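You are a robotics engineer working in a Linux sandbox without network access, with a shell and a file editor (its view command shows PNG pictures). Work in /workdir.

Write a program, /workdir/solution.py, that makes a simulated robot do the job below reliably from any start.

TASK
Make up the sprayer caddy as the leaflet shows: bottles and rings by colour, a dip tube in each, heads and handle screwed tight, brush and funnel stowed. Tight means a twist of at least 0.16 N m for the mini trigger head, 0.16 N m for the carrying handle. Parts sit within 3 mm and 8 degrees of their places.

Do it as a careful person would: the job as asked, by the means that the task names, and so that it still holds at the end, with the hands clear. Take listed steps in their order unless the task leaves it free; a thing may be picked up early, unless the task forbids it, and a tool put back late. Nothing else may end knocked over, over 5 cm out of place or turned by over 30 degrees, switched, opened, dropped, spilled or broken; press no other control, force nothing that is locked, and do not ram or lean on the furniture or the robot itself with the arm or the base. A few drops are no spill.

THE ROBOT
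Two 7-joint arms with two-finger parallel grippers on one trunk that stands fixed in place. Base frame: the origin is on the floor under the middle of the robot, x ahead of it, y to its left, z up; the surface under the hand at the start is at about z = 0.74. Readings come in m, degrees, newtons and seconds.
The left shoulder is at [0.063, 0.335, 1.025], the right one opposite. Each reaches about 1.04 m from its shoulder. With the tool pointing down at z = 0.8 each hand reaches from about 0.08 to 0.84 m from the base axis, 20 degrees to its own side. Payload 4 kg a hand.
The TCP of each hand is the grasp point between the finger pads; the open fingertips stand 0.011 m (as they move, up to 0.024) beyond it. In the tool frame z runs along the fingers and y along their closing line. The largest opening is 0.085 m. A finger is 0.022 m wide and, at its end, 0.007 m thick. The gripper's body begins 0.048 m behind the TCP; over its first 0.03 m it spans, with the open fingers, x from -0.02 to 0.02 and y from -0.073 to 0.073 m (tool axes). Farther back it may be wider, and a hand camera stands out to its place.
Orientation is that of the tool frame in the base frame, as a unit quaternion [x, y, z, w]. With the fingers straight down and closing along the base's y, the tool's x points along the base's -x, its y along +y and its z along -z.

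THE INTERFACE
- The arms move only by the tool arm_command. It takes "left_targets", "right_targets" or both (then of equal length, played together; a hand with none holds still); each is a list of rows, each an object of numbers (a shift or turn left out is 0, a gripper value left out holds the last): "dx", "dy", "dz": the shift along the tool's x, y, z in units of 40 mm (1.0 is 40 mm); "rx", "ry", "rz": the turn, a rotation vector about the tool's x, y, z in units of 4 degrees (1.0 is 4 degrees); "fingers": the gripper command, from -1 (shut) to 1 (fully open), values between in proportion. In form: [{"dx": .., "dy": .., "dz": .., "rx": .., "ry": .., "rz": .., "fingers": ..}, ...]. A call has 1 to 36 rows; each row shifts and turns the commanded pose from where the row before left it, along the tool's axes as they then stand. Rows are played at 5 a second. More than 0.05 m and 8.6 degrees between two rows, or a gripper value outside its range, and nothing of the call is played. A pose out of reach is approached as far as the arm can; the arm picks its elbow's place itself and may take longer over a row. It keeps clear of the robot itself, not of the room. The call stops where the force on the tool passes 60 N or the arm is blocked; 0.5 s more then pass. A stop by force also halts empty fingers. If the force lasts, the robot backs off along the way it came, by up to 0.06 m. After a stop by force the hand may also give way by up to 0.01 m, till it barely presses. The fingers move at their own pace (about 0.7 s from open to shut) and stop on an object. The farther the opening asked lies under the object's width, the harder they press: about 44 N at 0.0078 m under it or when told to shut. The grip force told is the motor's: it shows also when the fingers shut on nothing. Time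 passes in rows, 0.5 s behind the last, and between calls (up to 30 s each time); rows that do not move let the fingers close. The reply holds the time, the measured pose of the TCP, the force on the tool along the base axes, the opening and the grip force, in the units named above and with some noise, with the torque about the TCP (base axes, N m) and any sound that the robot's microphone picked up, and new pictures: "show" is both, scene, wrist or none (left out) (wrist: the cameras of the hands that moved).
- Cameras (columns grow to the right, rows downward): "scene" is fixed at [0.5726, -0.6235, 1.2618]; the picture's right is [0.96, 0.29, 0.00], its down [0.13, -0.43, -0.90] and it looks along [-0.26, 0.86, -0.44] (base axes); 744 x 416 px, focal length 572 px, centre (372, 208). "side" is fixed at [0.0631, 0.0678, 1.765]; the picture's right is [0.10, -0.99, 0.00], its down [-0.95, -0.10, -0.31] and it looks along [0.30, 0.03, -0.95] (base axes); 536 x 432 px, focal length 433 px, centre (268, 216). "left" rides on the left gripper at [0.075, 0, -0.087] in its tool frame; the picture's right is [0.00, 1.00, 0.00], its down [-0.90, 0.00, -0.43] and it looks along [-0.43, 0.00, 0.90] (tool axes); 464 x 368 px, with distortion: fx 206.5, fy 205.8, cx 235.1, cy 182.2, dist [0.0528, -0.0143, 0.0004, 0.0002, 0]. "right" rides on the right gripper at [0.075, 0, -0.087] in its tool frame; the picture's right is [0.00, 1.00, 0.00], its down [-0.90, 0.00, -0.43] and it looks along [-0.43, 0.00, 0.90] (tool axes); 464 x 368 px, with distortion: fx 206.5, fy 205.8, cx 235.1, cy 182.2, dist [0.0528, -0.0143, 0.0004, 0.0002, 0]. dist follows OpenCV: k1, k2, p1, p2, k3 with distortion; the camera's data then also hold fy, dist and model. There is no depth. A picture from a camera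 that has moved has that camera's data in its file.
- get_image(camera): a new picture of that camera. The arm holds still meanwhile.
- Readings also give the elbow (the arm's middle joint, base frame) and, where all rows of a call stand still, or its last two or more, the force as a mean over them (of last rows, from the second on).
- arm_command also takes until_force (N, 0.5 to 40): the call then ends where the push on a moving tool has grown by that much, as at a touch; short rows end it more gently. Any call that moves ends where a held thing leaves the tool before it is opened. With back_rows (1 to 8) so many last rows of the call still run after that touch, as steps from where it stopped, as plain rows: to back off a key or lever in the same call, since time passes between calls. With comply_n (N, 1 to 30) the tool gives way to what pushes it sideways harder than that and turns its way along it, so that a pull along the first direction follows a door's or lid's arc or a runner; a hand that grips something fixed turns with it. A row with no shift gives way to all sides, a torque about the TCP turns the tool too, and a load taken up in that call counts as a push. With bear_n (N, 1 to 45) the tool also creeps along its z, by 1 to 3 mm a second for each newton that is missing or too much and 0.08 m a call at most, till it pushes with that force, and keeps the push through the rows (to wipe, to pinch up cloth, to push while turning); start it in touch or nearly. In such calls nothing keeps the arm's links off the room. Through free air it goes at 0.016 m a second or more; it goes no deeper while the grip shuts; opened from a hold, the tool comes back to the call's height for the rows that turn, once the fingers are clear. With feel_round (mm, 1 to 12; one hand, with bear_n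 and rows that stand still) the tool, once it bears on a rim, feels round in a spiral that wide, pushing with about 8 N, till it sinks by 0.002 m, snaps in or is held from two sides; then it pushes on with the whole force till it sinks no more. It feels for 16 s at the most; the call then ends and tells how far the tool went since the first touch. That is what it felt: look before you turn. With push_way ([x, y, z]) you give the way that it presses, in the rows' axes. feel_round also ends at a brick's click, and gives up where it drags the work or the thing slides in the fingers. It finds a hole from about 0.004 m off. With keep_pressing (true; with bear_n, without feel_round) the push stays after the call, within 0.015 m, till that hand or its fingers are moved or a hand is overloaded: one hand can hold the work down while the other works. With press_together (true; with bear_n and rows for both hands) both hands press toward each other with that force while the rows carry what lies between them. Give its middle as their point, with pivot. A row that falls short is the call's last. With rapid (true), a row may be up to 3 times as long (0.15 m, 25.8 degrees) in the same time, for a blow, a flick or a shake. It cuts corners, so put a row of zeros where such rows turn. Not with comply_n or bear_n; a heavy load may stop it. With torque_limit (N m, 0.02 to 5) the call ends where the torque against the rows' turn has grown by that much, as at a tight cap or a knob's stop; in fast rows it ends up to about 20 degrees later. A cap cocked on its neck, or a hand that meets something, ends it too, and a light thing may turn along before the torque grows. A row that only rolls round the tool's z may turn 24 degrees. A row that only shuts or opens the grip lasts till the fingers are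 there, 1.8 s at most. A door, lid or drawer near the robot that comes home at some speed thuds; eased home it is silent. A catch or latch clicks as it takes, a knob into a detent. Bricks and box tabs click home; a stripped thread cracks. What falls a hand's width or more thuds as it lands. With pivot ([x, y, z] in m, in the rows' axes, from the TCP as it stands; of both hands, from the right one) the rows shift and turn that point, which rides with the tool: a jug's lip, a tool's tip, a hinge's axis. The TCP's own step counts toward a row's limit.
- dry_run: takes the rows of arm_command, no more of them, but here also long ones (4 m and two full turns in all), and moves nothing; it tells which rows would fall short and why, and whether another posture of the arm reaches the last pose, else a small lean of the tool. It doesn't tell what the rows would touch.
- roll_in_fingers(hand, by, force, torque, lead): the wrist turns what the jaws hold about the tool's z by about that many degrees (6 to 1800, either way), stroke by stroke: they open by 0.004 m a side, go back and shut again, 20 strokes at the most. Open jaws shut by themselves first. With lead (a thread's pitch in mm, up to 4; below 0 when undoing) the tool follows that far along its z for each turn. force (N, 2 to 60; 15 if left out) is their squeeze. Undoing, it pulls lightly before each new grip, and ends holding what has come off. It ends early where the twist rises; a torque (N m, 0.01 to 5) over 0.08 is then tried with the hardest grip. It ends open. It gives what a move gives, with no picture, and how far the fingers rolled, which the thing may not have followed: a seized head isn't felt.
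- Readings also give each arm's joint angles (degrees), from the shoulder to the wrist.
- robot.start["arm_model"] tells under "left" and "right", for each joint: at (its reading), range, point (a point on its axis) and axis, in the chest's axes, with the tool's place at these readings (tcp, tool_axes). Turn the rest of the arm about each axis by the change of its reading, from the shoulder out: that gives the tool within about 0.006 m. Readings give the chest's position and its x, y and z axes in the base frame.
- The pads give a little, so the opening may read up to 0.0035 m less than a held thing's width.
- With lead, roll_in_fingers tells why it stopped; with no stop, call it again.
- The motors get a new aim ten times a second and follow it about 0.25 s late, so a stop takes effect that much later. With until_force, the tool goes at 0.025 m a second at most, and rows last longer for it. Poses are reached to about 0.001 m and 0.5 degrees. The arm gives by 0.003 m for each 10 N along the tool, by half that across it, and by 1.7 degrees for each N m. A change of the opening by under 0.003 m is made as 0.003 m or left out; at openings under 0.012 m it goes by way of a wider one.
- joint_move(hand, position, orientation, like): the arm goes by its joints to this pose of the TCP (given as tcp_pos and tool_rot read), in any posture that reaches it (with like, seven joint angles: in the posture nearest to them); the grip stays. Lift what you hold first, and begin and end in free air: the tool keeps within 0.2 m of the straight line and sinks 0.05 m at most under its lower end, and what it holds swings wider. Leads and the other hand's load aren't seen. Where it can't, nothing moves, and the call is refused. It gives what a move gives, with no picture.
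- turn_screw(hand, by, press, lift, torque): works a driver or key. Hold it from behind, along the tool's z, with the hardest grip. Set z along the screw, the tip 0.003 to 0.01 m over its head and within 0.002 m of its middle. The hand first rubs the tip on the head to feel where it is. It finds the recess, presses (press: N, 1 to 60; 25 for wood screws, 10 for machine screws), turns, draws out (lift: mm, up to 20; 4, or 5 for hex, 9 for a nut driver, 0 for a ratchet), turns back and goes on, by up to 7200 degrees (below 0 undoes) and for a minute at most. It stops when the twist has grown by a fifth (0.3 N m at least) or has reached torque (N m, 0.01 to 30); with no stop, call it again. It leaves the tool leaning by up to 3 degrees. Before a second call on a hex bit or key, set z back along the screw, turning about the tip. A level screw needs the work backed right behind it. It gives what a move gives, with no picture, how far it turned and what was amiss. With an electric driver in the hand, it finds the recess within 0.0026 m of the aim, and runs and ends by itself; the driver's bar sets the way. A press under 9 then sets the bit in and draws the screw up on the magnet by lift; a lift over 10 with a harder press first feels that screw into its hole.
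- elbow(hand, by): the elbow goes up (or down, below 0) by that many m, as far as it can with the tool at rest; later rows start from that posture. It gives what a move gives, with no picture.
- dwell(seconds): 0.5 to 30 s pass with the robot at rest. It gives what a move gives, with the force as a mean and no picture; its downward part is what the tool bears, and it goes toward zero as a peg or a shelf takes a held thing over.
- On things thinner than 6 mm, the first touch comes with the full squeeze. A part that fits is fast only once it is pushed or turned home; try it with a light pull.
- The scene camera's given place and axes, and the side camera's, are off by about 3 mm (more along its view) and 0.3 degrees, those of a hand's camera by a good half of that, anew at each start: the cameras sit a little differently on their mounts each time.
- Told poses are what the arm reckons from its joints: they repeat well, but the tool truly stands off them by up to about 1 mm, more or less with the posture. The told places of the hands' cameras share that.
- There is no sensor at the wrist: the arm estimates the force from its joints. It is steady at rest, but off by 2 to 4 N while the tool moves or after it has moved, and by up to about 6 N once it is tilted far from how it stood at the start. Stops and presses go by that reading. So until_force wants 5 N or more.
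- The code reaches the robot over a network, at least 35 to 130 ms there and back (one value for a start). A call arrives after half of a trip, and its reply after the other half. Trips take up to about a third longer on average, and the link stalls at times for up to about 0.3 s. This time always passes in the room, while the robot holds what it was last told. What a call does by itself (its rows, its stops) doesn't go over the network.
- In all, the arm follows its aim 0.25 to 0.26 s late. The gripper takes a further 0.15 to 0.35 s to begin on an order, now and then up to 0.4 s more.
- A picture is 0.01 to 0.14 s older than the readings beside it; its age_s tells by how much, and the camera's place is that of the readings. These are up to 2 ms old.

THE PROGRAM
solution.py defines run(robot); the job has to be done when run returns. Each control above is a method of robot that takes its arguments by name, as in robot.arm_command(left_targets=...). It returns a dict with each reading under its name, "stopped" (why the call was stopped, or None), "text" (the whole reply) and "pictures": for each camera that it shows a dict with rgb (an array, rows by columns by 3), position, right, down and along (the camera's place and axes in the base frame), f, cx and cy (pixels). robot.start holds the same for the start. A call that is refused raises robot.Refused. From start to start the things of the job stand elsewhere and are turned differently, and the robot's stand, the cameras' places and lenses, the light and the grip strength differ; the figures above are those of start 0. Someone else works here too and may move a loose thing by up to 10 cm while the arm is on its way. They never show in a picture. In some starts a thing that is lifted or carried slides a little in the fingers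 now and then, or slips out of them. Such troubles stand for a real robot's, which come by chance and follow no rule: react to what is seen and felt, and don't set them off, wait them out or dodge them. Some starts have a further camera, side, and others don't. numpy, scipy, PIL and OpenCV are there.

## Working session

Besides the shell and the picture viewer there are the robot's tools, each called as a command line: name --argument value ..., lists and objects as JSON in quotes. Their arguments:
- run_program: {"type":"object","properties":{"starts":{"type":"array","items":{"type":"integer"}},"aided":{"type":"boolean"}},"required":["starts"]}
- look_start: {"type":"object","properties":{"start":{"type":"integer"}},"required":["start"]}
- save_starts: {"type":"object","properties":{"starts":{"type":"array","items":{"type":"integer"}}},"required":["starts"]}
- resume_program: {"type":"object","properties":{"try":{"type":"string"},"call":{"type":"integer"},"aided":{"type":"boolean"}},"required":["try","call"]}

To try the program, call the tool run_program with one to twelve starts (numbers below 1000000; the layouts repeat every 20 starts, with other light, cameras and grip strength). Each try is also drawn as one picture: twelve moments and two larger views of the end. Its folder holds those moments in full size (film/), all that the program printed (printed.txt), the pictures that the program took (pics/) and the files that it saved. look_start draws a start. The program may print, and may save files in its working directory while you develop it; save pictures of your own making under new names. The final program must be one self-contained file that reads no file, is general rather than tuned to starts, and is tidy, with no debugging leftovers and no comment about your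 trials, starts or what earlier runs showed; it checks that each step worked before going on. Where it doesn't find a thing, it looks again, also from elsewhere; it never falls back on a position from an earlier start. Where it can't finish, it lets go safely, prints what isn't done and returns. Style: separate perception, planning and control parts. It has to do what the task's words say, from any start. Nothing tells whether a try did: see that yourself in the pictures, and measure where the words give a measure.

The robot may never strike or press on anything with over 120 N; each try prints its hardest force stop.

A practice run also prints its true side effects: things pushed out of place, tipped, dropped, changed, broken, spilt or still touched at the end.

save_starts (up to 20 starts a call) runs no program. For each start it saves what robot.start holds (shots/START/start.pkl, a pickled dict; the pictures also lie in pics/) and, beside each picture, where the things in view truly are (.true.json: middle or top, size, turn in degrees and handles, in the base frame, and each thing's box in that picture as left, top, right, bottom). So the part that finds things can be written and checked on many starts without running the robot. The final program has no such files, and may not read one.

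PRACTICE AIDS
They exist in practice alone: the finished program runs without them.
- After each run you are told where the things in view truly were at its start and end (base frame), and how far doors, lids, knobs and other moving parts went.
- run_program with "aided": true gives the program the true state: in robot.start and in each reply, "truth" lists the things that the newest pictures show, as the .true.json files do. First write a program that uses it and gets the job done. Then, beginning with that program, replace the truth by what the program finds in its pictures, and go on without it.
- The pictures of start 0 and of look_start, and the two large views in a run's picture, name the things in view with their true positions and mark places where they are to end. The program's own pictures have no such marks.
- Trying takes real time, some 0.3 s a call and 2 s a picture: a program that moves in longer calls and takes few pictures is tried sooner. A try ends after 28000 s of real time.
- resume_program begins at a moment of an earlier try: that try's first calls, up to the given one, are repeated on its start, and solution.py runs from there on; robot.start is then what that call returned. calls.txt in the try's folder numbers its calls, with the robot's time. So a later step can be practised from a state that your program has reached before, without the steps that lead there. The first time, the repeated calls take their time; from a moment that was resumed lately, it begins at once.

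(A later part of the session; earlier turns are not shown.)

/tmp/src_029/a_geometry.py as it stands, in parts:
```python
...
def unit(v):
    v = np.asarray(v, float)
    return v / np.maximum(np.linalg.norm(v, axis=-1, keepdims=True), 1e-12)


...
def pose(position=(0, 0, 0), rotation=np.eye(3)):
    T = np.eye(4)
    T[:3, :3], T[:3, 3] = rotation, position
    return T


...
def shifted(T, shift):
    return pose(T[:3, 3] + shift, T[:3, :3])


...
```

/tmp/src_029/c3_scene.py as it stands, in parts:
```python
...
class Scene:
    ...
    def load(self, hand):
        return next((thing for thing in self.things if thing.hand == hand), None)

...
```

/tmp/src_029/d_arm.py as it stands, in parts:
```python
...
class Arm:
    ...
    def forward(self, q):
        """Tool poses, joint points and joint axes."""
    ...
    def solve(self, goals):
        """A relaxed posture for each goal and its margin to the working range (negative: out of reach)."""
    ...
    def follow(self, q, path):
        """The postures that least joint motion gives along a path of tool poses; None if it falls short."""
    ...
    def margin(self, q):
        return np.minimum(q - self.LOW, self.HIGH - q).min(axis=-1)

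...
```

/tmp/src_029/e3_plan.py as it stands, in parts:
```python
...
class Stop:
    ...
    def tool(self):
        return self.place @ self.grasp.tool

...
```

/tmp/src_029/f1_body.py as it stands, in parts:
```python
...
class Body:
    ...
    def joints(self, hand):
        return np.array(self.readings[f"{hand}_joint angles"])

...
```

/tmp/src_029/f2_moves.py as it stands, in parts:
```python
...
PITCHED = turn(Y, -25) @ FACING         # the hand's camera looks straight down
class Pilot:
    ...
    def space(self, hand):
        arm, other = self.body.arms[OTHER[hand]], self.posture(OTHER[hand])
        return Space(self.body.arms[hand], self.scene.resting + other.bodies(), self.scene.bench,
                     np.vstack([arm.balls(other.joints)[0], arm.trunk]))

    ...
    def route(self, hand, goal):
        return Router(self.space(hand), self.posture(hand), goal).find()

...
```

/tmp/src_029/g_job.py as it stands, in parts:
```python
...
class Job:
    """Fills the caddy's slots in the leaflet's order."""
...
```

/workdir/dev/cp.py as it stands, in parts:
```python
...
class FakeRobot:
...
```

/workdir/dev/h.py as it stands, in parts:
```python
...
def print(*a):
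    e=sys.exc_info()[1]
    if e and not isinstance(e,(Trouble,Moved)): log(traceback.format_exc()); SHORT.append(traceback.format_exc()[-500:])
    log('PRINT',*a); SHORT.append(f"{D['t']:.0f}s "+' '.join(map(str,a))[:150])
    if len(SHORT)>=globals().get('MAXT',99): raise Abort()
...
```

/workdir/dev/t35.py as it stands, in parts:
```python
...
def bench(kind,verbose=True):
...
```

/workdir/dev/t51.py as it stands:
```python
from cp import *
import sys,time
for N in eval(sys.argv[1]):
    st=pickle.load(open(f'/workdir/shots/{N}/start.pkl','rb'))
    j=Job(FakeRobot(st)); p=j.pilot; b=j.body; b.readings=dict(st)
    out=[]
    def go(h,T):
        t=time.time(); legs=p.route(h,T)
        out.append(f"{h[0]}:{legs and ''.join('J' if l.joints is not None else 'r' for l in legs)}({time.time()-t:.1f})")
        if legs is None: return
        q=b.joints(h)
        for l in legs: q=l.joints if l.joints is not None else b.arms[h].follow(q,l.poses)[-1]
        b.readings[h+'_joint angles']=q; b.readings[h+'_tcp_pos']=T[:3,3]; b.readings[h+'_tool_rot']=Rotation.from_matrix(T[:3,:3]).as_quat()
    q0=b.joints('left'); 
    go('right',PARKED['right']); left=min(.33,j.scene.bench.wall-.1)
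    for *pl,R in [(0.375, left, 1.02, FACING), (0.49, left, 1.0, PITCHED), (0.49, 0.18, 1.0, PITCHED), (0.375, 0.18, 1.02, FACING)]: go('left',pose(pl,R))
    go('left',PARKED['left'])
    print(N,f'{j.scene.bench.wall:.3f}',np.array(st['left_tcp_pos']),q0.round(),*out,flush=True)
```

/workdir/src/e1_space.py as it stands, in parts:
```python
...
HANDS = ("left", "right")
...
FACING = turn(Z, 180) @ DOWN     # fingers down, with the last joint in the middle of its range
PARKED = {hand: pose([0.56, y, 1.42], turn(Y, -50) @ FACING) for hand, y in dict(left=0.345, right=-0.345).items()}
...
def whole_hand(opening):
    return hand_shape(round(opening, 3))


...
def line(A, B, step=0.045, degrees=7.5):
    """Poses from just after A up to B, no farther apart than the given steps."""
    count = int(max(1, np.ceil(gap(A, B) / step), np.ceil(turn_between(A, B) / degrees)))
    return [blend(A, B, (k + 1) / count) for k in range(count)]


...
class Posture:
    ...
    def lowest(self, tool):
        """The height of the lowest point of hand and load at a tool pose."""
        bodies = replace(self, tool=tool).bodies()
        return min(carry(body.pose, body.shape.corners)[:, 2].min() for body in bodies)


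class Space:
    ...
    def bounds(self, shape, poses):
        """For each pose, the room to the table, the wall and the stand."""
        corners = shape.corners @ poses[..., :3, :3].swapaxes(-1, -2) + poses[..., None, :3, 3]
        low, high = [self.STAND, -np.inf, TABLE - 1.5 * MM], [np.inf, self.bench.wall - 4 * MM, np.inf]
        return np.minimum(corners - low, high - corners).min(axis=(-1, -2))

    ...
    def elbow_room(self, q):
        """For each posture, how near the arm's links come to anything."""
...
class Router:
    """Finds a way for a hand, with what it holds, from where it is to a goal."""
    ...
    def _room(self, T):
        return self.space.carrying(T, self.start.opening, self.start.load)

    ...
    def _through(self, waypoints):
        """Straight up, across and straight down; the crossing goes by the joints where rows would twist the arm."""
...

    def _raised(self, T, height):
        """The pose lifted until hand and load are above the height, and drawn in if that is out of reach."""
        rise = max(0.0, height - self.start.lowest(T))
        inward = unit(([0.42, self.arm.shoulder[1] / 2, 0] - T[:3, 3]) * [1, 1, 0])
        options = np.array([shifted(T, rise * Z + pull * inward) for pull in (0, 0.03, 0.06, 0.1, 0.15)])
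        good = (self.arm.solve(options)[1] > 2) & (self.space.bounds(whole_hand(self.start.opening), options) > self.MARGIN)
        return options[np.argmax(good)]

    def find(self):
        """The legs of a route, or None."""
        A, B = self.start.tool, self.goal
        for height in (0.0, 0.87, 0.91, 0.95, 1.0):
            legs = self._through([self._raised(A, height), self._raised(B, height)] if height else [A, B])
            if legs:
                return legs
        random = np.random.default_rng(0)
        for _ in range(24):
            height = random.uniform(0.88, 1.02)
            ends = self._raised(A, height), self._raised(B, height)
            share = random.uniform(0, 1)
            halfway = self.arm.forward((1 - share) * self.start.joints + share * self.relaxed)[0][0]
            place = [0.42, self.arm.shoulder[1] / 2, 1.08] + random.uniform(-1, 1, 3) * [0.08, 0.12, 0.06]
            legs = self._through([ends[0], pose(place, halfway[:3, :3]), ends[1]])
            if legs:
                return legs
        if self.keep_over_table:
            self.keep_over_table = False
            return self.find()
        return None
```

```bash
cd /workdir/dev; cat > t52.py <<'E'
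from cp import *
import sys,time
N=int(sys.argv[1])
st=pickle.load(open(f'/workdir/shots/{N}/start.pkl','rb'))
j=Job(FakeRobot(st)); p=j.pilot; b=j.body; b.readings=dict(st)
b.readings['right_joint angles']=b.arms['right'].solve(PARKED['right'])[0][0]; T=PARKED['right']; b.readings['right_tcp_pos']=T[:3,3]; b.readings['right_tool_rot']=Rotation.from_matrix(T[:3,:3]).as_quat()
oc=Router._clear
def cl(s,poses,postures):
    r=oc(s,poses,postures)
    print('  clear',r,len(poses),poses[-1][:3,3], None if postures is None else (postures[-1].round(),'margin',s.arm.margin(postures).min().round(1),'elbow',s.space.elbow_room(postures).min().round(3),s.least_elbow_room,'room',min(s._room(T) for T in poses)))
    return r
Router._clear=cl
ot=Router._through
n=[0]
def th(s,w):
    n[0]+=1; print('try',n[0])
    if n[0]>12: sys.exit()
    return ot(s,w)
Router._through=th
p.route('left',pose([0.375,.33,1.02],FACING))
E
python3 t52.py 23
```

```text
try 1
  clear False 30 [0.375 0.33  1.02 ] (array([  56.,   58.,  126.,  110.,  -46.,  106., -288.]), 'margin', np.float64(-122.3), 'elbow', np.float64(0.03), 0.012, 'room', np.float64(0.01365488166282025))
try 2
  clear False 10 [0.431 0.218 1.013] (array([  69.,   23.,   74.,  100.,  -23.,   74., -170.]), 'margin', np.float64(-4.0), 'elbow', np.float64(0.043), 0.012, 'room', 0.02)
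try 3
  clear False 10 [0.431 0.218 1.013] (array([  69.,   23.,   74.,  100.,  -23.,   74., -170.]), 'margin', np.float64(-4.0), 'elbow', np.float64(0.043), 0.012, 'room', 0.02)
try 4
  clear False 10 [0.431 0.218 1.013] (array([  69.,   23.,   74.,  100.,  -23.,   74., -170.]), 'margin', np.float64(-4.0), 'elbow', np.float64(0.043), 0.012, 'room', 0.02)
try 5
  clear False 10 [0.431 0.218 1.013] (array([  69.,   23.,   74.,  100.,  -23.,   74., -170.]), 'margin', np.float64(-4.0), 'elbow', np.float64(0.043), 0.012, 'room', 0.02)
try 6
  clear False 10 [0.431 0.218 1.013] (array([  69.,   23.,   74.,  100.,  -23.,   74., -170.]), 'margin', np.float64(-4.0), 'elbow', np.float64(0.043), 0.012, 'room', 0.02)
try 7
  clear False 11 [0.431 0.218 1.019] (array([  69.,   23.,   74.,   99.,  -23.,   75., -170.]), 'margin', np.float64(-4.5), 'elbow', np.float64(0.042), 0.012, 'room', 0.02)
try 8
  clear False 10 [0.431 0.218 1.013] (array([  69.,   23.,   74.,  100.,  -23.,   74., -170.]), 'margin', np.float64(-4.0), 'elbow', np.float64(0.043), 0.012, 'room', 0.02)
try 9
  clear False 10 [0.431 0.218 1.013] (array([  69.,   23.,   74.,  100.,  -23.,   74., -170.]), 'margin', np.float64(-4.0), 'elbow', np.float64(0.043), 0.012, 'room', 0.02)
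try 10
  clear False 10 [0.431 0.218 1.013] (array([  69.,   23.,   74.,  100.,  -23.,   74., -170.]), 'margin', np.float64(-4.0), 'elbow', np.float64(0.043), 0.012, 'room', 0.02)
try 11
  clear False 10 [0.431 0.218 1.013] (array([  69.,   23.,   74.,  100.,  -23.,   74., -170.]), 'margin', np.float64(-4.0), 'elbow', np.float64(0.043), 0.012, 'room', 0.02)
try 12
  clear False 10 [0.431 0.218 1.013] (array([  69.,   23.,   74.,  100.,  -23.,   74., -170.]), 'margin', np.float64(-4.0), 'elbow', np.float64(0.043), 0.012, 'room', 0.02)
try 13
```

```bash
cd /workdir; python3 - <<'E'
f='src/e1_space.py'; s=open(f).read()
old=s[s.index('    def _raised(self, T, height):'):s.index('    def find(self):')]
new='''    def _can_be_at(self, T, from_start):
        if self.space.bounds(whole_hand(self.start.opening), T) < self.MARGIN:
            return False
        if not from_start:
            return self.arm.solve(T)[1][0] > 2
        postures = self.arm.follow(self.start.joints, line(self.start.tool, T))
        return postures is not None and self.arm.margin(postures[-1]) > min(2, self.arm.margin(self.start.joints) - 1)

    def _raised(self, height):
        """Start and goal, lifted until hand and load are above the height, and drawn in if that is out of reach."""
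        ends = []
        for T in self.start.tool, self.goal:
            rise = max(0.0, height - self.start.lowest(T))
            inward = unit(([0.42, self.arm.shoulder[1] / 2, 0] - T[:3, 3]) * [1, 1, 0])
            options = [shifted(T, rise * Z + pull * inward) for pull in (0, 0.03, 0.06, 0.1, 0.15)]
            ends.append(next((option for option in options if self._can_be_at(option, not ends)), options[0]))
        return ends

'''
s=s.replace(old,new)
s=s.replace('''        A, B = self.start.tool, self.goal
        for height in (0.0, 0.87, 0.91, 0.95, 1.0):
            legs = self._through([self._raised(A, height), self._raised(B, height)] if height else [A, B])
''','''        for height in (0.0, 0.87, 0.91, 0.95, 1.0):
            legs = self._through(self._raised(height) if height else [self.start.tool, self.goal])
''').replace('''            height = random.uniform(0.88, 1.02)
            ends = self._raised(A, height), self._raised(B, height)
''','''            ends = self._raised(random.uniform(0.88, 1.02))
''')
open(f,'w').write(s)
E
cd dev; python3 t51.py "range(40)" | cut -c1-9,70-
```

```text
0 0.479 [.] r:J(0.0) l:rrJ(0.3) l:r(0.0) l:r(0.0) l:r(0.0) l:r(0.0)
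1 0.483 [.] r:J(0.0) l:rJr(0.2) l:r(0.0) l:r(0.0) l:r(0.0) l:r(0.0)
2 0.536 [0.0) l:J(0.1) l:r(0.0) l:r(0.0) l:r(0.0) l:r(0.0)
3 0.460 [.] r:J(0.0) l:rJ(0.2) l:r(0.0) l:r(0.0) l:r(0.0) l:r(0.0)
4 0.460 [0.0) l:r(0.0) l:r(0.0) l:r(0.0) l:r(0.0) l:r(0.0)
5 0.460 [0.0) l:r(0.0) l:r(0.0) l:r(0.0) l:J(0.0) l:r(0.0)
6 0.478 [0.0) l:J(0.1) l:r(0.0) l:r(0.0) l:r(0.0) l:r(0.0)
7 0.459 [.] r:J(0.0) l:rJ(0.2) l:r(0.0) l:r(0.0) l:r(0.0) l:r(0.0)
8 0.460 [0.0) l:r(0.0) l:r(0.0) l:r(0.0) l:r(0.0) l:r(0.0)
9 0.460 [0.0) l:r(0.0) l:r(0.0) l:r(0.0) l:r(0.0) l:r(0.0)
10 0.460 (0.0) l:r(0.0) l:r(0.0) l:r(0.0) l:r(0.0) l:r(0.0)
11 0.458 9.] r:J(0.0) l:J(0.0) l:r(0.0) l:r(0.0) l:r(0.0) l:r(0.0)
12 0.460 (0.0) l:J(0.0) l:r(0.0) l:r(0.0) l:r(0.0) l:r(0.0)
13 0.460 (0.0) l:r(0.0) l:r(0.0) l:r(0.0) l:r(0.0) l:r(0.0)
14 0.460 (0.0) l:r(0.0) l:r(0.0) l:r(0.0) l:r(0.0) l:r(0.0)
15 0.460 (0.0) l:r(0.0) l:r(0.0) l:r(0.0) l:r(0.0) l:r(0.0)
16 0.504 4.] r:J(0.0) l:rrJ(0.2) l:r(0.0) l:r(0.0) l:r(0.0) l:r(0.0)
17 0.462 (0.0) l:r(0.0) l:r(0.0) l:J(0.0) l:r(0.0) l:r(0.0)
18 0.460 (0.0) l:r(0.0) l:r(0.0) l:r(0.0) l:r(0.0) l:r(0.0)
19 0.475 1.] r:J(0.0) l:rrJ(0.2) l:r(0.0) l:r(0.0) l:r(0.0) l:r(0.0)
20 0.460 4.] r:J(0.0) l:rJr(0.2) l:r(0.0) l:r(0.0) l:r(0.0) l:r(0.0)
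21 0.463 3.] r:r(0.0) l:rJr(0.2) l:r(0.0) l:r(0.0) l:r(0.0) l:r(0.0)
22 0.533 (0.1) l:J(0.1) l:r(0.0) l:r(0.0) l:r(0.0) l:r(0.0)
23 0.459 9.] r:r(0.0) l:rrJ(0.2) l:r(0.0) l:r(0.0) l:r(0.0) l:r(0.0)
24 0.460 (0.0) l:r(0.0) l:r(0.0) l:r(0.0) l:J(0.0) l:r(0.0)
25 0.470 (0.0) l:r(0.0) l:r(0.0) l:J(0.0) l:r(0.0) l:r(0.0)
26 0.460 7.] r:J(0.0) l:Jr(0.2) l:r(0.0) l:r(0.0) l:r(0.0) l:r(0.0)
27 0.460 (0.0) l:r(0.0) l:r(0.0) l:r(0.0) l:r(0.0) l:r(0.0)
28 0.468 (0.0) l:r(0.0) l:r(0.0) l:J(0.0) l:r(0.0) l:r(0.0)
29 0.460 (0.1) l:r(0.0) l:r(0.0) l:r(0.0) l:r(0.0) l:r(0.0)
30 0.468 (0.0) l:r(0.0) l:r(0.0) l:J(0.0) l:r(0.0) l:r(0.0)
31 0.460 (0.1) l:r(0.0) l:r(0.0) l:r(0.0) l:r(0.0) l:r(0.0)
32 0.460 2.] r:J(0.0) l:rJr(0.2) l:r(0.0) l:r(0.0) l:r(0.0) l:r(0.0)
33 0.460 (0.0) l:J(0.0) l:r(0.0) l:r(0.0) l:r(0.0) l:r(0.0)
34 0.460 (0.0) l:r(0.0) l:r(0.0) l:r(0.0) l:r(0.0) l:r(0.0)
35 0.460 (0.0) l:J(0.0) l:r(0.0) l:r(0.0) l:r(0.0) l:r(0.0)
36 0.565 (0.0) l:J(0.1) l:r(0.0) l:r(0.0) l:r(0.0) l:r(0.0)
37 0.460 (0.0) l:r(0.0) l:r(0.0) l:r(0.0) l:r(0.0) l:r(0.0)
38 0.460 (0.0) l:r(0.0) l:r(0.0) l:r(0.0) l:r(0.0) l:r(0.0)
39 0.569 7.] r:r(0.0) l:rJ(0.1) l:r(0.0) l:r(0.0) l:r(0.0) l:r(0.0)
```

```bash
cd /workdir/dev; cat > t53.py <<'E'
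from cp import *
import sys,time
rs=np.random.default_rng(int(sys.argv[1])); S=[pickle.load(open(f'/workdir/shots/{N}/start.pkl','rb')) for N in range(40)]
for s in S: s.pop('pictures')
bad=0;n=0
print(np.array([s['right_tcp_pos'] for s in S]).min(0),np.array([s['right_tcp_pos'] for s in S]).max(0),np.array([s['right_joint angles'] for s in S]).min(0),np.array([s['right_joint angles'] for s in S]).max(0))
for it in range(150):
    st=dict(S[rs.integers(40)]); j=Job(FakeRobot(st)); b=j.body; ok=True
    for h in HANDS:
        q=b.joints(h).copy(); T=b.tool(h); G=shifted(T,rs.uniform(-1,1,3)*[.04,.04,.03]); q[2]+=rs.uniform(-10,10)
        F=b.arms[h].forward(q)[0][0]; qs=b.arms[h].follow(q,line(F,G,.01,2))
        if qs is None or abs(qs[-1][6])>172: ok=False; break
        st[h+'_joint angles']=qs[-1]; st[h+'_tcp_pos']=G[:3,3]
    if not ok: continue
    j=Job(FakeRobot(st)); p=j.pilot; b=j.body; b.readings=dict(st); out=[]
    def go(h,T):
        t=time.time(); legs=p.route(h,T)
        out.append(f"{h[0]}:{legs and ''.join('J' if l.joints is not None else 'r' for l in legs)}({time.time()-t:.1f})")
        if legs is None: return
        q=b.joints(h)
        for l in legs: q=l.joints if l.joints is not None else b.arms[h].follow(q,l.poses)[-1]
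        b.readings[h+'_joint angles']=q; b.readings[h+'_tcp_pos']=T[:3,3]; b.readings[h+'_tool_rot']=Rotation.from_matrix(T[:3,:3]).as_quat()
    q0=b.joints('left'); 
    go('right',PARKED['right']); left=min(.33,j.scene.bench.wall-.1)
    for *pl,R in [(0.375, left, 1.02, FACING), (0.49, left, 1.0, PITCHED), (0.49, 0.18, 1.0, PITCHED), (0.375, 0.18, 1.02, FACING)]: go('left',pose(pl,R))
    go('left',PARKED['left']); n+=1
    if any('None' in o for o in out): bad+=1; print(f'{j.scene.bench.wall:.3f}',np.array(st['left_tcp_pos']),q0.round(),np.array(st['right_tcp_pos']),np.round(st['right_joint angles']),*out,flush=True)
print(bad,n)
E
python3 t53.py 0 & python3 t53.py 1; wait
```

```text
[ 0.374 -0.221  0.993] [ 0.529 -0.009  1.093] [-23.2  15.4 -63.2  72.   -0.2  72.3 133.9] [ 44.   34.2   0.9  86.3  29.1  87.5 144.8]
0 149
[ 0.374 -0.221  0.993] [ 0.529 -0.009  1.093] [-23.2  15.4 -63.2  72.   -0.2  72.3 133.9] [ 44.   34.2   0.9  86.3  29.1  87.5 144.8]
0 148
```

```bash
cd /workdir; grep -n "no free route" runs/029_start21/log.txt | head; n=$(grep -n "no free route" runs/029_start21/log.txt | head -1 | cut -d: -f1); sed -n "$((n-22)),$((n+40))p" runs/029_start21/log.txt | cut -c1-200
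```

```text
1150:1232s c709 u80 PRINT Trouble: no free route for the left hand.
1156:1246s c712 u88 PRINT Trouble: no free route for the left hand.
1161:1257s c715 u95 PRINT Trouble: no free route for the left hand.
1201s c693 u69  recheck caddy True m-0.04 s0.73 d[0.4 0.1 0. ] r[-0.   0.  -0.1]  v114 
1201s c693 u69  inspect head at the yellow pocket True m-0.02 s0.73 d[0.2 0.4 0.4] r[ 0.4 -0.4 -0. ]  v114 ov135
1201s c693 u69 DONE head at the yellow pocket
1201s c693 u69 CHECKPOINT 693
1201s c693 u71 TAKE handle left tilt 4 w14 at [0.7091 0.4022 0.7745] cost 0.14 open 0.028 rise 0.016 0.0015
1204s c694 u71    . arm_c l 1  [0.4741 0.2329 0.9303] F [-0.2, -1.1, -0.9] Mz -0.08 w 0.0275 0.2 q [-17  30 -45 100  24  61  69]
1205s c695 u71    . arm_c l 1  [0.4738 0.2327 0.9339] F [0.0, 0.3, 0.4] Mz -0.21 w 0.0275 0.1 q [-18  30 -45  99  24  61  70]
1208s c696 u71    . joint l 0  [0.6516 0.4593 0.9344] F [-0.1, -0.3, -0.1] Mz 0.0 w 0.0275 0.2 q [-11  48  -1  54   4  80  55]
1209s c697 u71    . arm_c l 1  [0.6509 0.4596 0.8945] F [1.1, -0.4, 0.0] Mz 0.08 w 0.0275 0.0 q [-11  49  -1  59   4  74  54]
1210s c698 u71    . arm_c l 2  [0.6514 0.4595 0.8952] F [1.2, -0.2, 0.4] Mz 0.07 w 0.0275 0.0 q [-11  49  -1  59   4  74  54]
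1210s c699 u71  recheck handle True m0.22 s0.80 d[0. 0. 0.] r[0. 0. 0.]  v115 ov136
1216s c700 u72    . arm_c l 12 {'until_force': 12.0} [0.711  0.3998 0.8198] F [-0.1, 1.2, 0.8] Mz 0.11 w 0.0275 0.0 q [-5 62  0 46  4 75 48]
1217s c701 u72    . arm_c l 2  [0.711 0.4   0.82 ] F [-0.2, 1.2, 0.8] Mz 0.09 w 0.0275 0.1 q [-5 62  0 46  4 75 48]
1217s c702 u72  recheck handle True m0.45 s0.71 d[ 2.5  0.6 -0. ] r[ 1.1  0.2 -0.1]  v116 ov137
1218s c703 u72    . arm_c l 1 {'until_force': 12.0} [0.7145 0.3993 0.8181] F [0.5, 0.6, 0.6] Mz 0.17 w 0.0275 0.2 q [-4 62  0 45  4 76 47]
1220s c704 u72    . arm_c l 10 {'until_force': 7.0} [0.7117 0.4026 0.7724] F [0.2, -1.1, 1.4] Mz 0.1 w 0.0275 0.0 q [-4 65  0 48  5 70 48]
1222s c705 u72    . arm_c l 1  [0.7117 0.4025 0.7727] F [0.0, -1.4, 1.8] Mz 0.08 w 0.0151 34.5 q [-4 65  0 48  5 70 48]
1224s c706 u72    . arm_c l 5 {'until_force': 12.0} [0.7117 0.4029 0.8091] F [0.3, 1.0, -1.0] Mz -0.02 w 0.0151 34.6 q [-4 62  0 47  5 74 48]
1225s c707 u72    . arm_c l 2  [0.7117 0.4029 0.8089] F [0.3, 1.1, -1.0] Mz -0.01 w 0.0151 34.2 q [-4 62  0 47  5 74 48]
1225s c708 u72  load handle m0.39 s0.86 d[ 0.7 -0.6  1.2] r[-0.7  0.9 -0. ] [-100.5   -0.6   19.4]  v117  px1.5 ov138
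1225s c708 u73 SETDOWN handle left tilt 89 w14 at [0.4295 0.3941 0.8408] cost 0.77 open 0.028 rise 0.015
1232s c709 u77    . arm_c l 4 {'until_force': 12.0} [0.7117 0.4025 0.8498] F [1.2, 0.1, -1.9] Mz -0.16 w 0.0151 34.6 q [-4 60  0 44  5 78 48]
1232s c709 u80 PRINT Trouble: no free route for the left hand.
1237s c710 u80    . arm_c l 2  [0.7116 0.4025 0.8495] F [1.2, 0.0, -1.8] Mz -0.16 w 0.0151 34.8 q [-4 60  0 44  5 78 48]
1239s c711 u80    . arm_c r 2  [ 0.5594 -0.3435  1.4204] F [0.2, -1.3, -4.3] Mz 0.02 w 0.0632 0.1 q [-4  0 -1 56 -2 74  3]
1239s c711 u80     . off [-0.7  1.1  0.5]
1239s c711 u81 SETDOWN handle left tilt 89 w14 at [0.4295 0.3941 0.8408] cost 1.07 open 0.028 rise 0.015
1246s c712 u85    . arm_c l 5 {'until_force': 12.0} [0.7116 0.402  0.8899] F [0.4, -0.2, -1.3] Mz -0.01 w 0.0151 34.3 q [-4 58  0 40  5 84 48]
1246s c712 u88 PRINT Trouble: no free route for the left hand.
1250s c713 u88    . arm_c l 2  [0.7114 0.402  0.8895] F [0.5, -0.2, -1.4] Mz 0.0 w 0.0151 34.5 q [-4 58  0 40  5 84 48]
1250s c714 u88    . arm_c r 2  [ 0.5594 -0.3435  1.4205] F [0.2, -1.2, -4.6] Mz 0.02 w 0.0632 0.1 q [-4  0 -1 56 -2 74  3]
1250s c714 u89 SETDOWN handle left tilt 89 w14 at [0.4295 0.3941 0.8408] cost 1.97 open 0.028 rise 0.015
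1257s c715 u92    . arm_c l 4 {'until_force': 12.0} [0.7113 0.4021 0.9292] F [0.7, 0.0, -2.4] Mz 0.05 w 0.0151 34.8 q [-4 58  0 35  5 90 49]
1257s c715 u95 PRINT Trouble: no free route for the left hand.
1261s c716 u95    . arm_c l 2  [0.7112 0.4021 0.9287] F [0.9, -0.2, -2.4] Mz 0.01 w 0.0151 34.6 q [-4 58  0 35  5 90 49]
1262s c717 u95    . arm_c r 2  [ 0.5594 -0.3434  1.4205] F [0.4, -1.4, -4.4] Mz 0.03 w 0.0632 0.0 q [-4  0 -1 56 -2 74  3]
1262s c717 u97 SETDOWN handle left tilt 5 w14 at [0.4511 0.3862 0.7696] cost 0.13 open 0.028 rise 0.015
1266s c718 u97    . arm_c l 6  [0.4511 0.3862 0.8991] F [1.2, 0.9, -0.2] Mz 0.0 w 0.0151 34.8 q [ -8  23  -5 107   9  52  57]
1267s c719 u97    . arm_c l 2  [0.4512 0.3863 0.8991] F [1.2, 0.2, 0.1] Mz 0.02 w 0.0151 34.7 q [ -8  23  -5 107   9  52  57]
1272s c721 u97    . arm_c l 10 {'until_force': 12.0} [0.4509 0.3869 0.8042] F [-0.1, 0.0, -0.1] Mz 0.13 w 0.0151 34.3 q [ -7  34  -3 113  12  36  54]
1273s c722 u97    . arm_c l 2  [0.4511 0.387  0.8046] F [-0.1, 0.0, -0.1] Mz 0.14 w 0.0151 34.5 q [ -7  34  -3 113  12  36  54]
1273s c723 u97  load handle m0.43 s0.82 d[ 0.7 -0.6  0.8] r[-0.6  0.7 -0. ] [-100.5   -0.6   19.1]  v119  px0.3 ov139
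1275s c724 u97    . arm_c l 3 {'until_force': 12.0} [0.4505 0.3865 0.7781] F [0.1, 1.1, -0.6] Mz 0.16 w 0.0151 34.2 q [ -6  37  -2 114  12  31  53]
1277s c725 u97    . arm_c l 11 {'until_force': 7.0} [0.4508 0.3868 0.7728] F [0.0, -0.2, -0.1] Mz 0.08 w 0.0151 34.5 q [ -6  38  -2 114  12  30  53] stopped in row 8 (left hand): the force on the tool
1277s c725 u97     . off [-0.2  0.5  8.3]
1278s c726 u97    . arm_c l 1  [0.4508 0.3868 0.7728] F [0.4, 0.0, -0.5] Mz 0.06 w 0.0275 0.0 q [ -6  38  -2 114  12  30  53]
1281s c727 u97    . arm_c l 5 {'until_force': 12.0} [0.4529 0.3828 0.8179] F [2.1, 0.8, -1.6] Mz -0.12 w 0.0275 0.0 q [ -6  32  -4 112  11  38  54]
1281s c727 u97 TAKE handle right tilt 30 w14 at [0.4187 0.425  0.7716] cost 1.07 open 0.022 rise 0.016 0.0015
1286s c728 u98    . arm_c l 21  [0.5634 0.3453 1.4187] F [1.7, -2.5, -0.9] Mz 0.18 w 0.0275 0.2 q [-12   1  -8  55  -3  74   3]
1286s c728 u98     . off [ 3.4  0.3 -1.3]
1288s c729 u98    . arm_c r 1  [ 0.5597 -0.3438  1.4203] F [0.7, -0.8, -4.6] Mz -0.06 w 0.022 0.1 q [-4  0 -1 56 -2 74  3]
1292s c730 u98    . joint r 0  [0.4905 0.3882 0.901 ] F [0.3, -2.9, -4.0] Mz 0.23 w 0.022 0.1 q [63 65 -1 31 17 57 49]
1293s c731 u98    . arm_c r 2  [0.4909 0.3878 0.9012] F [0.1, -2.8, -3.9] Mz 0.23 w 0.022 0.2 q [63 65 -2 31 17 57 49]
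1293s c732 u98  recheck handle True m0.37 s0.80 d[0. 0. 0.] r[0. 0. 0.]  v120 ov140
1299s c733 u98    . arm_c r 13 {'until_force': 12.0} [0.4003 0.4116 0.8104] F [-1.1, -2.4, -4.3] Mz 0.05 w 0.022 0.0 q [72 67  3 44 20 45 36]
1300s c734 u98    . arm_c r 2  [0.4005 0.4116 0.8108] F [-1.0, -2.2, -4.1] Mz 0.04 w 0.022 0.1 q [72 67  3 44 20 45 36]
1300s c735 u98  recheck handle True m0.50 s0.71 d[-3.4  2.3  0.5] r[-0.8 -1.   0. ]  v121 ov141
1302s c736 u98    . arm_c r 1 {'until_force': 12.0} [0.3964 0.4131 0.8113] F [-0.4, -2.5, -4.1] Mz 0.13 w 0.022 0.1 q [73 67  3 44 20 46 36]
1302s c737 u98    . arm_c r 2  [0.3959 0.4134 0.8117] F [-0.7, -2.5, -4.1] Mz 0.11 w 0.022 0.1 q [73 67  3 44 20 46 36]
1302s c738 u98  recheck handle True m0.55 s0.72 d[0.  0.  0.2] r[-0.1  0.2 -0. ]  v122 ov142
1304s c739 u98    . arm_c r 1  [0.3959 0.4134 0.8116] F [-0.5, -2.5, -3.8] Mz 0.13 w 0.0281 0.2 q [73 67  3 44 20 46 36]
1305s c740 u98    . arm_c r 1 {'until_force': 12.0} [0.3967 0.4147 0.8118] F [-0.4, -2.3, -3.5] Mz 0.19 w 0.0281 0.1 q [73 68  3 42 20 47 36]
1307s c741 u98    . arm_c r 9 {'until_force': 7.0} [0.4154 0.4275 0.7737] F [0.6, -3.2, -4.7] Mz 0.28 w 0.0281 0.1 q [72 74  3 34 20 48 37]
```

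```bash
cd /workdir; cat src/b2_parts.py
```

```text
POCKETS = dict(green=(50, -50), yellow=(-50, -50), red=(50, 50), blue=(-50, 50))     # in the caddy, mm
BRUSH_HOLE, FUNNEL_HOLE = (0, 66), (0, -64)
PEGS = (-94.5, -31.5, 31.5, 94.5)                                                     # along the peg board, mm
RACK_PLACES = dict(funnel=[(0, 0, 8)], brush=[(50, 0, 8)], tube=[(x, 0, 10) for x in (90, 126, 162, 198)])


def disc(radius, height, tone=None, at=(0, 0)):
    return Solid(lathe((radius, height - 0.1), (radius, height + 0.1)) + [*at, 0], tone)


def caddy_shape(_):
    top = (34.8, 35.0)
    marks = [disc(6.4, 34.9, "dark", BRUSH_HOLE), disc(5, 34.9, "dark", FUNNEL_HOLE)]
    for colour, (x, y) in POCKETS.items():
        marks += [Solid(box((x - 21.7, x + 21.7), (y - 21.7, y + 21.7), top), "dark"),
                  Solid(box(np.sign(x) * np.array([75, 84.1]), (y - 20, y + 20), top), colour),
                  Solid(box((x - 20, x + 20), np.sign(y) * np.array([75, 84.1]), top), colour)]
    return Shape([Solid(slab(88, 88, 12, 0, 34.9)), Solid(lathe((3.8, 35), (3.8, 53.5), sides=12))], marks, 9)


def bottle_shape(colour):
    body = np.vstack([slab(19.5, 19.5, 4.5, 0), slab(21, 21, 5, 1.5, 72), lathe((15.3, 77.6))])
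    return Shape([Solid(body, "milky"), Solid(lathe((9.7, 77.6), (9.7, 101)), "milky")],
                 [Solid(slab(21.15, 21.15, 5, 35, 66), colour), disc(7.5, 101)], 8)


def ring_shape(colour):
    return Shape([Solid(lathe((16, 0), (16, 9), sides=32), colour)], [disc(10.8, 0), disc(10.8, 9)], 3.5)


def tube_shape(_):
    return Shape([Solid(lathe((6, 86), (5.8, 97), (5, 98)), "white"), Solid(lathe((9.6, 84.9), (9.6, 86.3)), "white"),
                  Solid(lathe((6.1, 72), (6.5, 77), (6.5, 84.9)), "white"),
                  Solid(lathe((2.1, 10), (2.1, 72), sides=12), "white"),
                  Solid(lathe((2.6, 0), (4.1, 3), (4.1, 10), sides=16), "blue")], spacing=3.5)


def brush_shape(_):
    return Shape([Solid(lathe((5.9, 0), (5.9, 64)), "teal"), Solid(lathe((7.5, 64), (7.5, 100)))],
                 [disc(7.3, 100, "white")], 4.5)


def funnel_shape(_):
    return Shape([Solid(lathe((4.2, 0), (4.3, 32.4), sides=16), "orange"),
                  Solid(lathe((4.3, 32.4), (22, 54.7), (22, 64), sides=32), "orange")], [disc(20.6, 64, "orange")])


def head_shape(_):
    """The collar's opening is at the origin; the nozzle points along x."""
    body = mirrored((-10.4, 6.5, 28.6), (-12.3, 6.5, 36.8), (-5.3, 6.5, 43.1), (24.5, 6.1, 41.5), (24.5, 6.1, 36.4),
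                    (11.5, 6.5, 30))
    nozzle = lathe((5.2, 25), (5.2, 33.5), (4.2, 34.5), sides=16)[:, ::-1] + [0, 0, 38.6]
    trigger = mirrored((17.7, 4.6, 28.2), (24.1, 4.6, 31.5), (30, 4.6, 9.3), (26.4, 4.6, 9.3))
    seam = [disc(13, 13), disc(12.15, 14)]      # both sides of the dark gap over the collar
    return Shape([Solid(lathe((13.8, 0), (13.8, 12.5), (13.3, 13)), "white"), Solid(lathe((12.1, 13), (12.1, 25.5)), "white"),
                  Solid(rounded(body, 2.7), "white"), Solid(nozzle, "black"), Solid(trigger, "black")],
                 [disc(10.5, 0), *seam], 4.5)


def handle_shape(_):
    """The foot is at the origin; the bar lies along x."""
    return Shape([Solid(lathe((19, 0), (19, 5), sides=32), "black"), Solid(lathe((9.5, 5), (7, 30)), "black"),
                  Solid(lathe((7, 30), (7, 134)), "black"),
                  Solid(rounded(box((-27.8, 27.8), (-3.9, 3.9), (137, 145.8)), 4.2), "black")], [disc(4.5, 0)], 6)


def rack_shape(_):
    wide = (-25, 25)
    blocks = [box((-26.5, 222), (-35, 35), (0, 8)), box((-26.5, 69.5), wide, (8, 30.5)),
              box((69.5, 222), wide, (85, 94.6)), box((69.5, 77), wide, (8, 85)), box((214.5, 222), wide, (8, 85))]
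    return Shape([Solid(block, "wood") for block in blocks], spacing=14)


def board_shape(_):
    pegs = [Solid(lathe((8.7, 10), (8.7, 20), sides=16) + [x, 0, 0], "wood") for x in PEGS]
    return Shape([Solid(box((-119.5, 119.5), (-25, 25), (0, 10)), "wood")] + pegs, spacing=10)


def leaflet_shape(_):
    """The middle of the lower edge is at the origin; the card leans back along x."""
    def patch(corners, proud, tone):
        flat = np.array([(depth, across, up) for across, up in corners for depth in (-proud, 2)], float)
        return Solid(flat @ turn(Y, 27).T + [0, 0, 2], tone)

    prints = [[(-94, 12), (-163, 12), (-163, 81), (-94, 81)], [(39, 28), (18, 84), (-8, 86), (-33, 50), (-12, 12)],
              [(169, 205), (143, 244), (88, 231), (114, 186)]]
    return Shape([patch(itertools.product((-200, 200), (0, 298)), 0, "pale")],
                 [patch(corners, 0.2, "print") for corners in prints], 20)


def neighbours_shape(_):
    """Room that is left to the next work place, in the rack's frame."""
    return Shape([Solid(box((60, 450), (-300, -70), (0, 125))), Solid(box((330, 600), (-500, -170), (0, 300)))])


def unseen_shape(_):
    """Room that is kept clear of until the table has been looked at."""
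    return Shape([Solid(box((200, 700), (-500, 700), (0, 125))), Solid(box((700, 1000), (-500, 700), (0, 300)))])


@dataclass(frozen=True)
class Kind:
    build: callable
    turns: int          # how many turns about its z axis leave it looking the same; 0 for a round thing
    ups: tuple          # its own directions that point up in the ways it comes to rest
    steady: int = 1     # how many of these, from the first on, are fit for setting it down


KINDS = dict(
    unseen=Kind(unseen_shape, 1, (Z,)),
    neighbours=Kind(neighbours_shape, 1, (Z,)),
    caddy=Kind(caddy_shape, 1, (Z,)),
    rack=Kind(rack_shape, 1, (Z,)),
    board=Kind(board_shape, 2, (Z,)),
    leaflet=Kind(leaflet_shape, 1, (Z,)),
    bottle=Kind(bottle_shape, 4, (Z, X), 2),
    ring=Kind(ring_shape, 0, (Z,)),
    tube=Kind(tube_shape, 0, (unit([1, 0, 0.07]),)),
    brush=Kind(brush_shape, 0, (unit([1, 0, 0.025]), Z, -Z)),
    funnel=Kind(funnel_shape, 0, (unit([1, 0, 0.32]), -Z, Z, unit([1, 0, 0.8]), unit([1, 0, 2])), 2),
    handle=Kind(handle_shape, 2, (Z, unit([0, 1, -0.08])), 2),
    head=Kind(head_shape, 1, (Z, unit([0, 1, -0.1]), unit([0, -1, -0.1]), *spread_directions(28)), 3))


@lru_cache(maxsize=None)
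def shape_of(kind, colour=None):
    return KINDS[kind].build(colour)


def make(kind, place, colour=None):
    return Thing(kind, shape_of(kind, colour), place, colour)


@lru_cache(maxsize=1)
def made_up_shape(parts):
    """The caddy with parts in it, each given by its kind, colour, place and spin. Only the colour codes keep their tones."""
    solids, marks = [], []
    for kind, colour, place, spin in (("caddy", None, (0, 0, 0), 0), *parts):
        shape = shape_of(kind, colour)
        for face in shape.faces:
            corners = carry(pose(place, turn(Z, spin)), face.corners) / MM
            (solids if face in shape.solids else marks).append(Solid(corners, face.tone if colour or kind == "caddy" else None))
    return Shape(solids, marks, 9)


@dataclass(frozen=True)
class Fit:
    """How a kind of part goes into its place."""
    height: float           # of its origin over that of the bottle or caddy, when it has been set in
    depth: float            # how far it goes in from the mouth
    slack: float = 6 * MM   # nothing can hold it up this near to the end of that way
    thread: float = 0.0     # how much farther a thread draws it down
    winding: float = 0.0    # and the angle that this takes
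    slide: float = 0.0      # the last of the way, which it slides by itself where a hand has no room
    taps: int = 7           # how often it may be tried at the mouth before its seat in the fingers is in doubt


ON_BOTTLE = ("ring", "tube", "head")
FITS = dict(bottle=Fit(6 * MM, 29 * MM), ring=Fit(78 * MM, 23 * MM, taps=3), tube=Fit(16.6 * MM, 84.5 * MM, taps=5),
            head=Fit(96 * MM, 19 * MM, 4.4 * MM, 6 * MM, 720, taps=13), handle=Fit(41.5 * MM, 14 * MM, 7 * MM, 3.75 * MM, 1080),
            funnel=Fit(6 * MM, 29 * MM, slide=10 * MM), brush=Fit(6 * MM, 29 * MM, slide=12 * MM))


@dataclass(eq=False)
class Slot:
    """A place in the made-up caddy."""
    kind: str
    pocket: str = None
    part: Thing = None      # what has been put there
    spin: float = 0.0       # the part's turn against the caddy
    wound: float = 0.0      # how far it has been turned along its thread
    done: bool = False
    failures: float = 0.0

    @property
    def fit(self):
        return FITS[self.kind]

    @property
    def colour(self):
        return self.pocket if self.kind in ("bottle", "ring") else None

    @property
    def height(self):
        return self.fit.height + FITS["bottle"].height * (self.kind in ON_BOTTLE)

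    @property
    def to_go(self):
        """The turn that is left to the end of the thread."""
        return self.fit.winding - self.wound

    @property
    def sunk(self):
        """How far the thread has drawn the part down."""
        return self.fit.thread and self.fit.thread * min(1.0, round(self.wound / self.fit.winding, 1))

    @property
    def spot(self):
        return np.array(POCKETS.get(self.pocket) or dict(brush=BRUSH_HOLE, funnel=FUNNEL_HOLE).get(self.kind, (0, 0))) * MM

    @property
    def name(self):
        return f"{self.kind} at the {self.pocket} pocket" if self.pocket else self.kind


# The hand, in its tool frame.

WIDEST = 0.085
CAMERA = pose([0.075, 0, -0.0874], turn(Y, -25.45) @ turn(Z, 90))


def fingertip(opening):
    """How far the fingertips stand beyond the TCP; they swing forward as the fingers close."""
    return np.sqrt(0.0575 ** 2 - (opening / 2 - 0.0057) ** 2) - 0.033


@lru_cache(maxsize=8)
def pads_shape(opening):
    """The finger ends as the hand's own camera sees them."""
    tip, inner = fingertip(opening) / MM, opening / MM / 2 + 0.8
    arc = [(6.2 + 5.2 * np.cos(a), tip - 5.2 + 5.2 * np.sin(a)) for a in np.radians([0, 30, 60, 90])]
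    outline = [(side * x, z) for side in (1, -1) for x, z in [(11.4, tip - 37.8)] + arc]
    rubber, plate = (np.array([(x, inner + y, z) for x, z in outline for y in ys]) for ys in ((0, 0.9), (0.9, 6)))
    back = np.array([(x, inner + y, tip - z) for x in (-8.2, 8.2) for y, z in ((6, 7), (12.1, 11), (12.1, 37.8), (6, 37.8))])
    return Shape([Solid(points * [1, side, 1], tone) for side in (1, -1)
                  for points, tone in ((rubber, "dark"), (plate, None), (back, "dark"))])


@lru_cache(maxsize=24)
def hand_shape(opening, whole=True):
    """Fingers, links and palm; the whole hand also has the camera, its fittings, the wrist and a margin round the links."""
    tip, inner = fingertip(opening) / MM, opening / MM / 2
    crank = 0.8 * (1 - opening / WIDEST)
    knee = (30.6 + 31.5 * np.cos(crank) + 4.1 * np.sin(crank), -83.5 + 31.5 * np.sin(crank) - 4.1 * np.cos(crank))

    def link(start, end, radius, half):
        return np.vstack([lathe((radius, -half), (radius, half), sides=8)[:, [2, 0, 1]] + [0, *joint]
                          for joint in (start, end)])

    knuckle, heel = (inner + 8, tip - 44.5), (inner + 25.5, tip - 51)
    finger = [box((-11, 11), (inner, inner + 7.2), (tip - 37.5, tip)),
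              np.vstack([box((-8, 8), [inner + 7.2], (tip - 44, tip - 6.5)), box((-8, 8), [inner + 13], (tip - 44, tip - 11))]),
              link(knuckle, heel, 7, 13.5), link(heel, knee, *((9, 13.5) if whole else (7, 7))),
              link((30.6, -83.5), knee, *((10, 13.5) if whole else (8, 8))),
              link((13.2, -77.5), knuckle, 6, 19.5)]
    blocks = [points * [1, side, 1] for points in finger for side in (1, -1)]
    blocks.append(np.vstack([box((-18, 18), (-20, 20), [-48]), box((-30, 30), (-42, 42), (-75, -100))]))
    if whole:
        blocks += [lathe((41, -100), (47, -160), (47, -290), sides=12), box((-57, -30), (-16, 16), (-83, -127)),
                   mirrored((66, 14, -92), (84, 14, -83), (98, 14, -110), (81, 14, -121), (40, 8, -125)),
                   box((40, 92), (-46, 46), (-150, -185))]
    return Shape([Solid(points, "black") for points in blocks])
```

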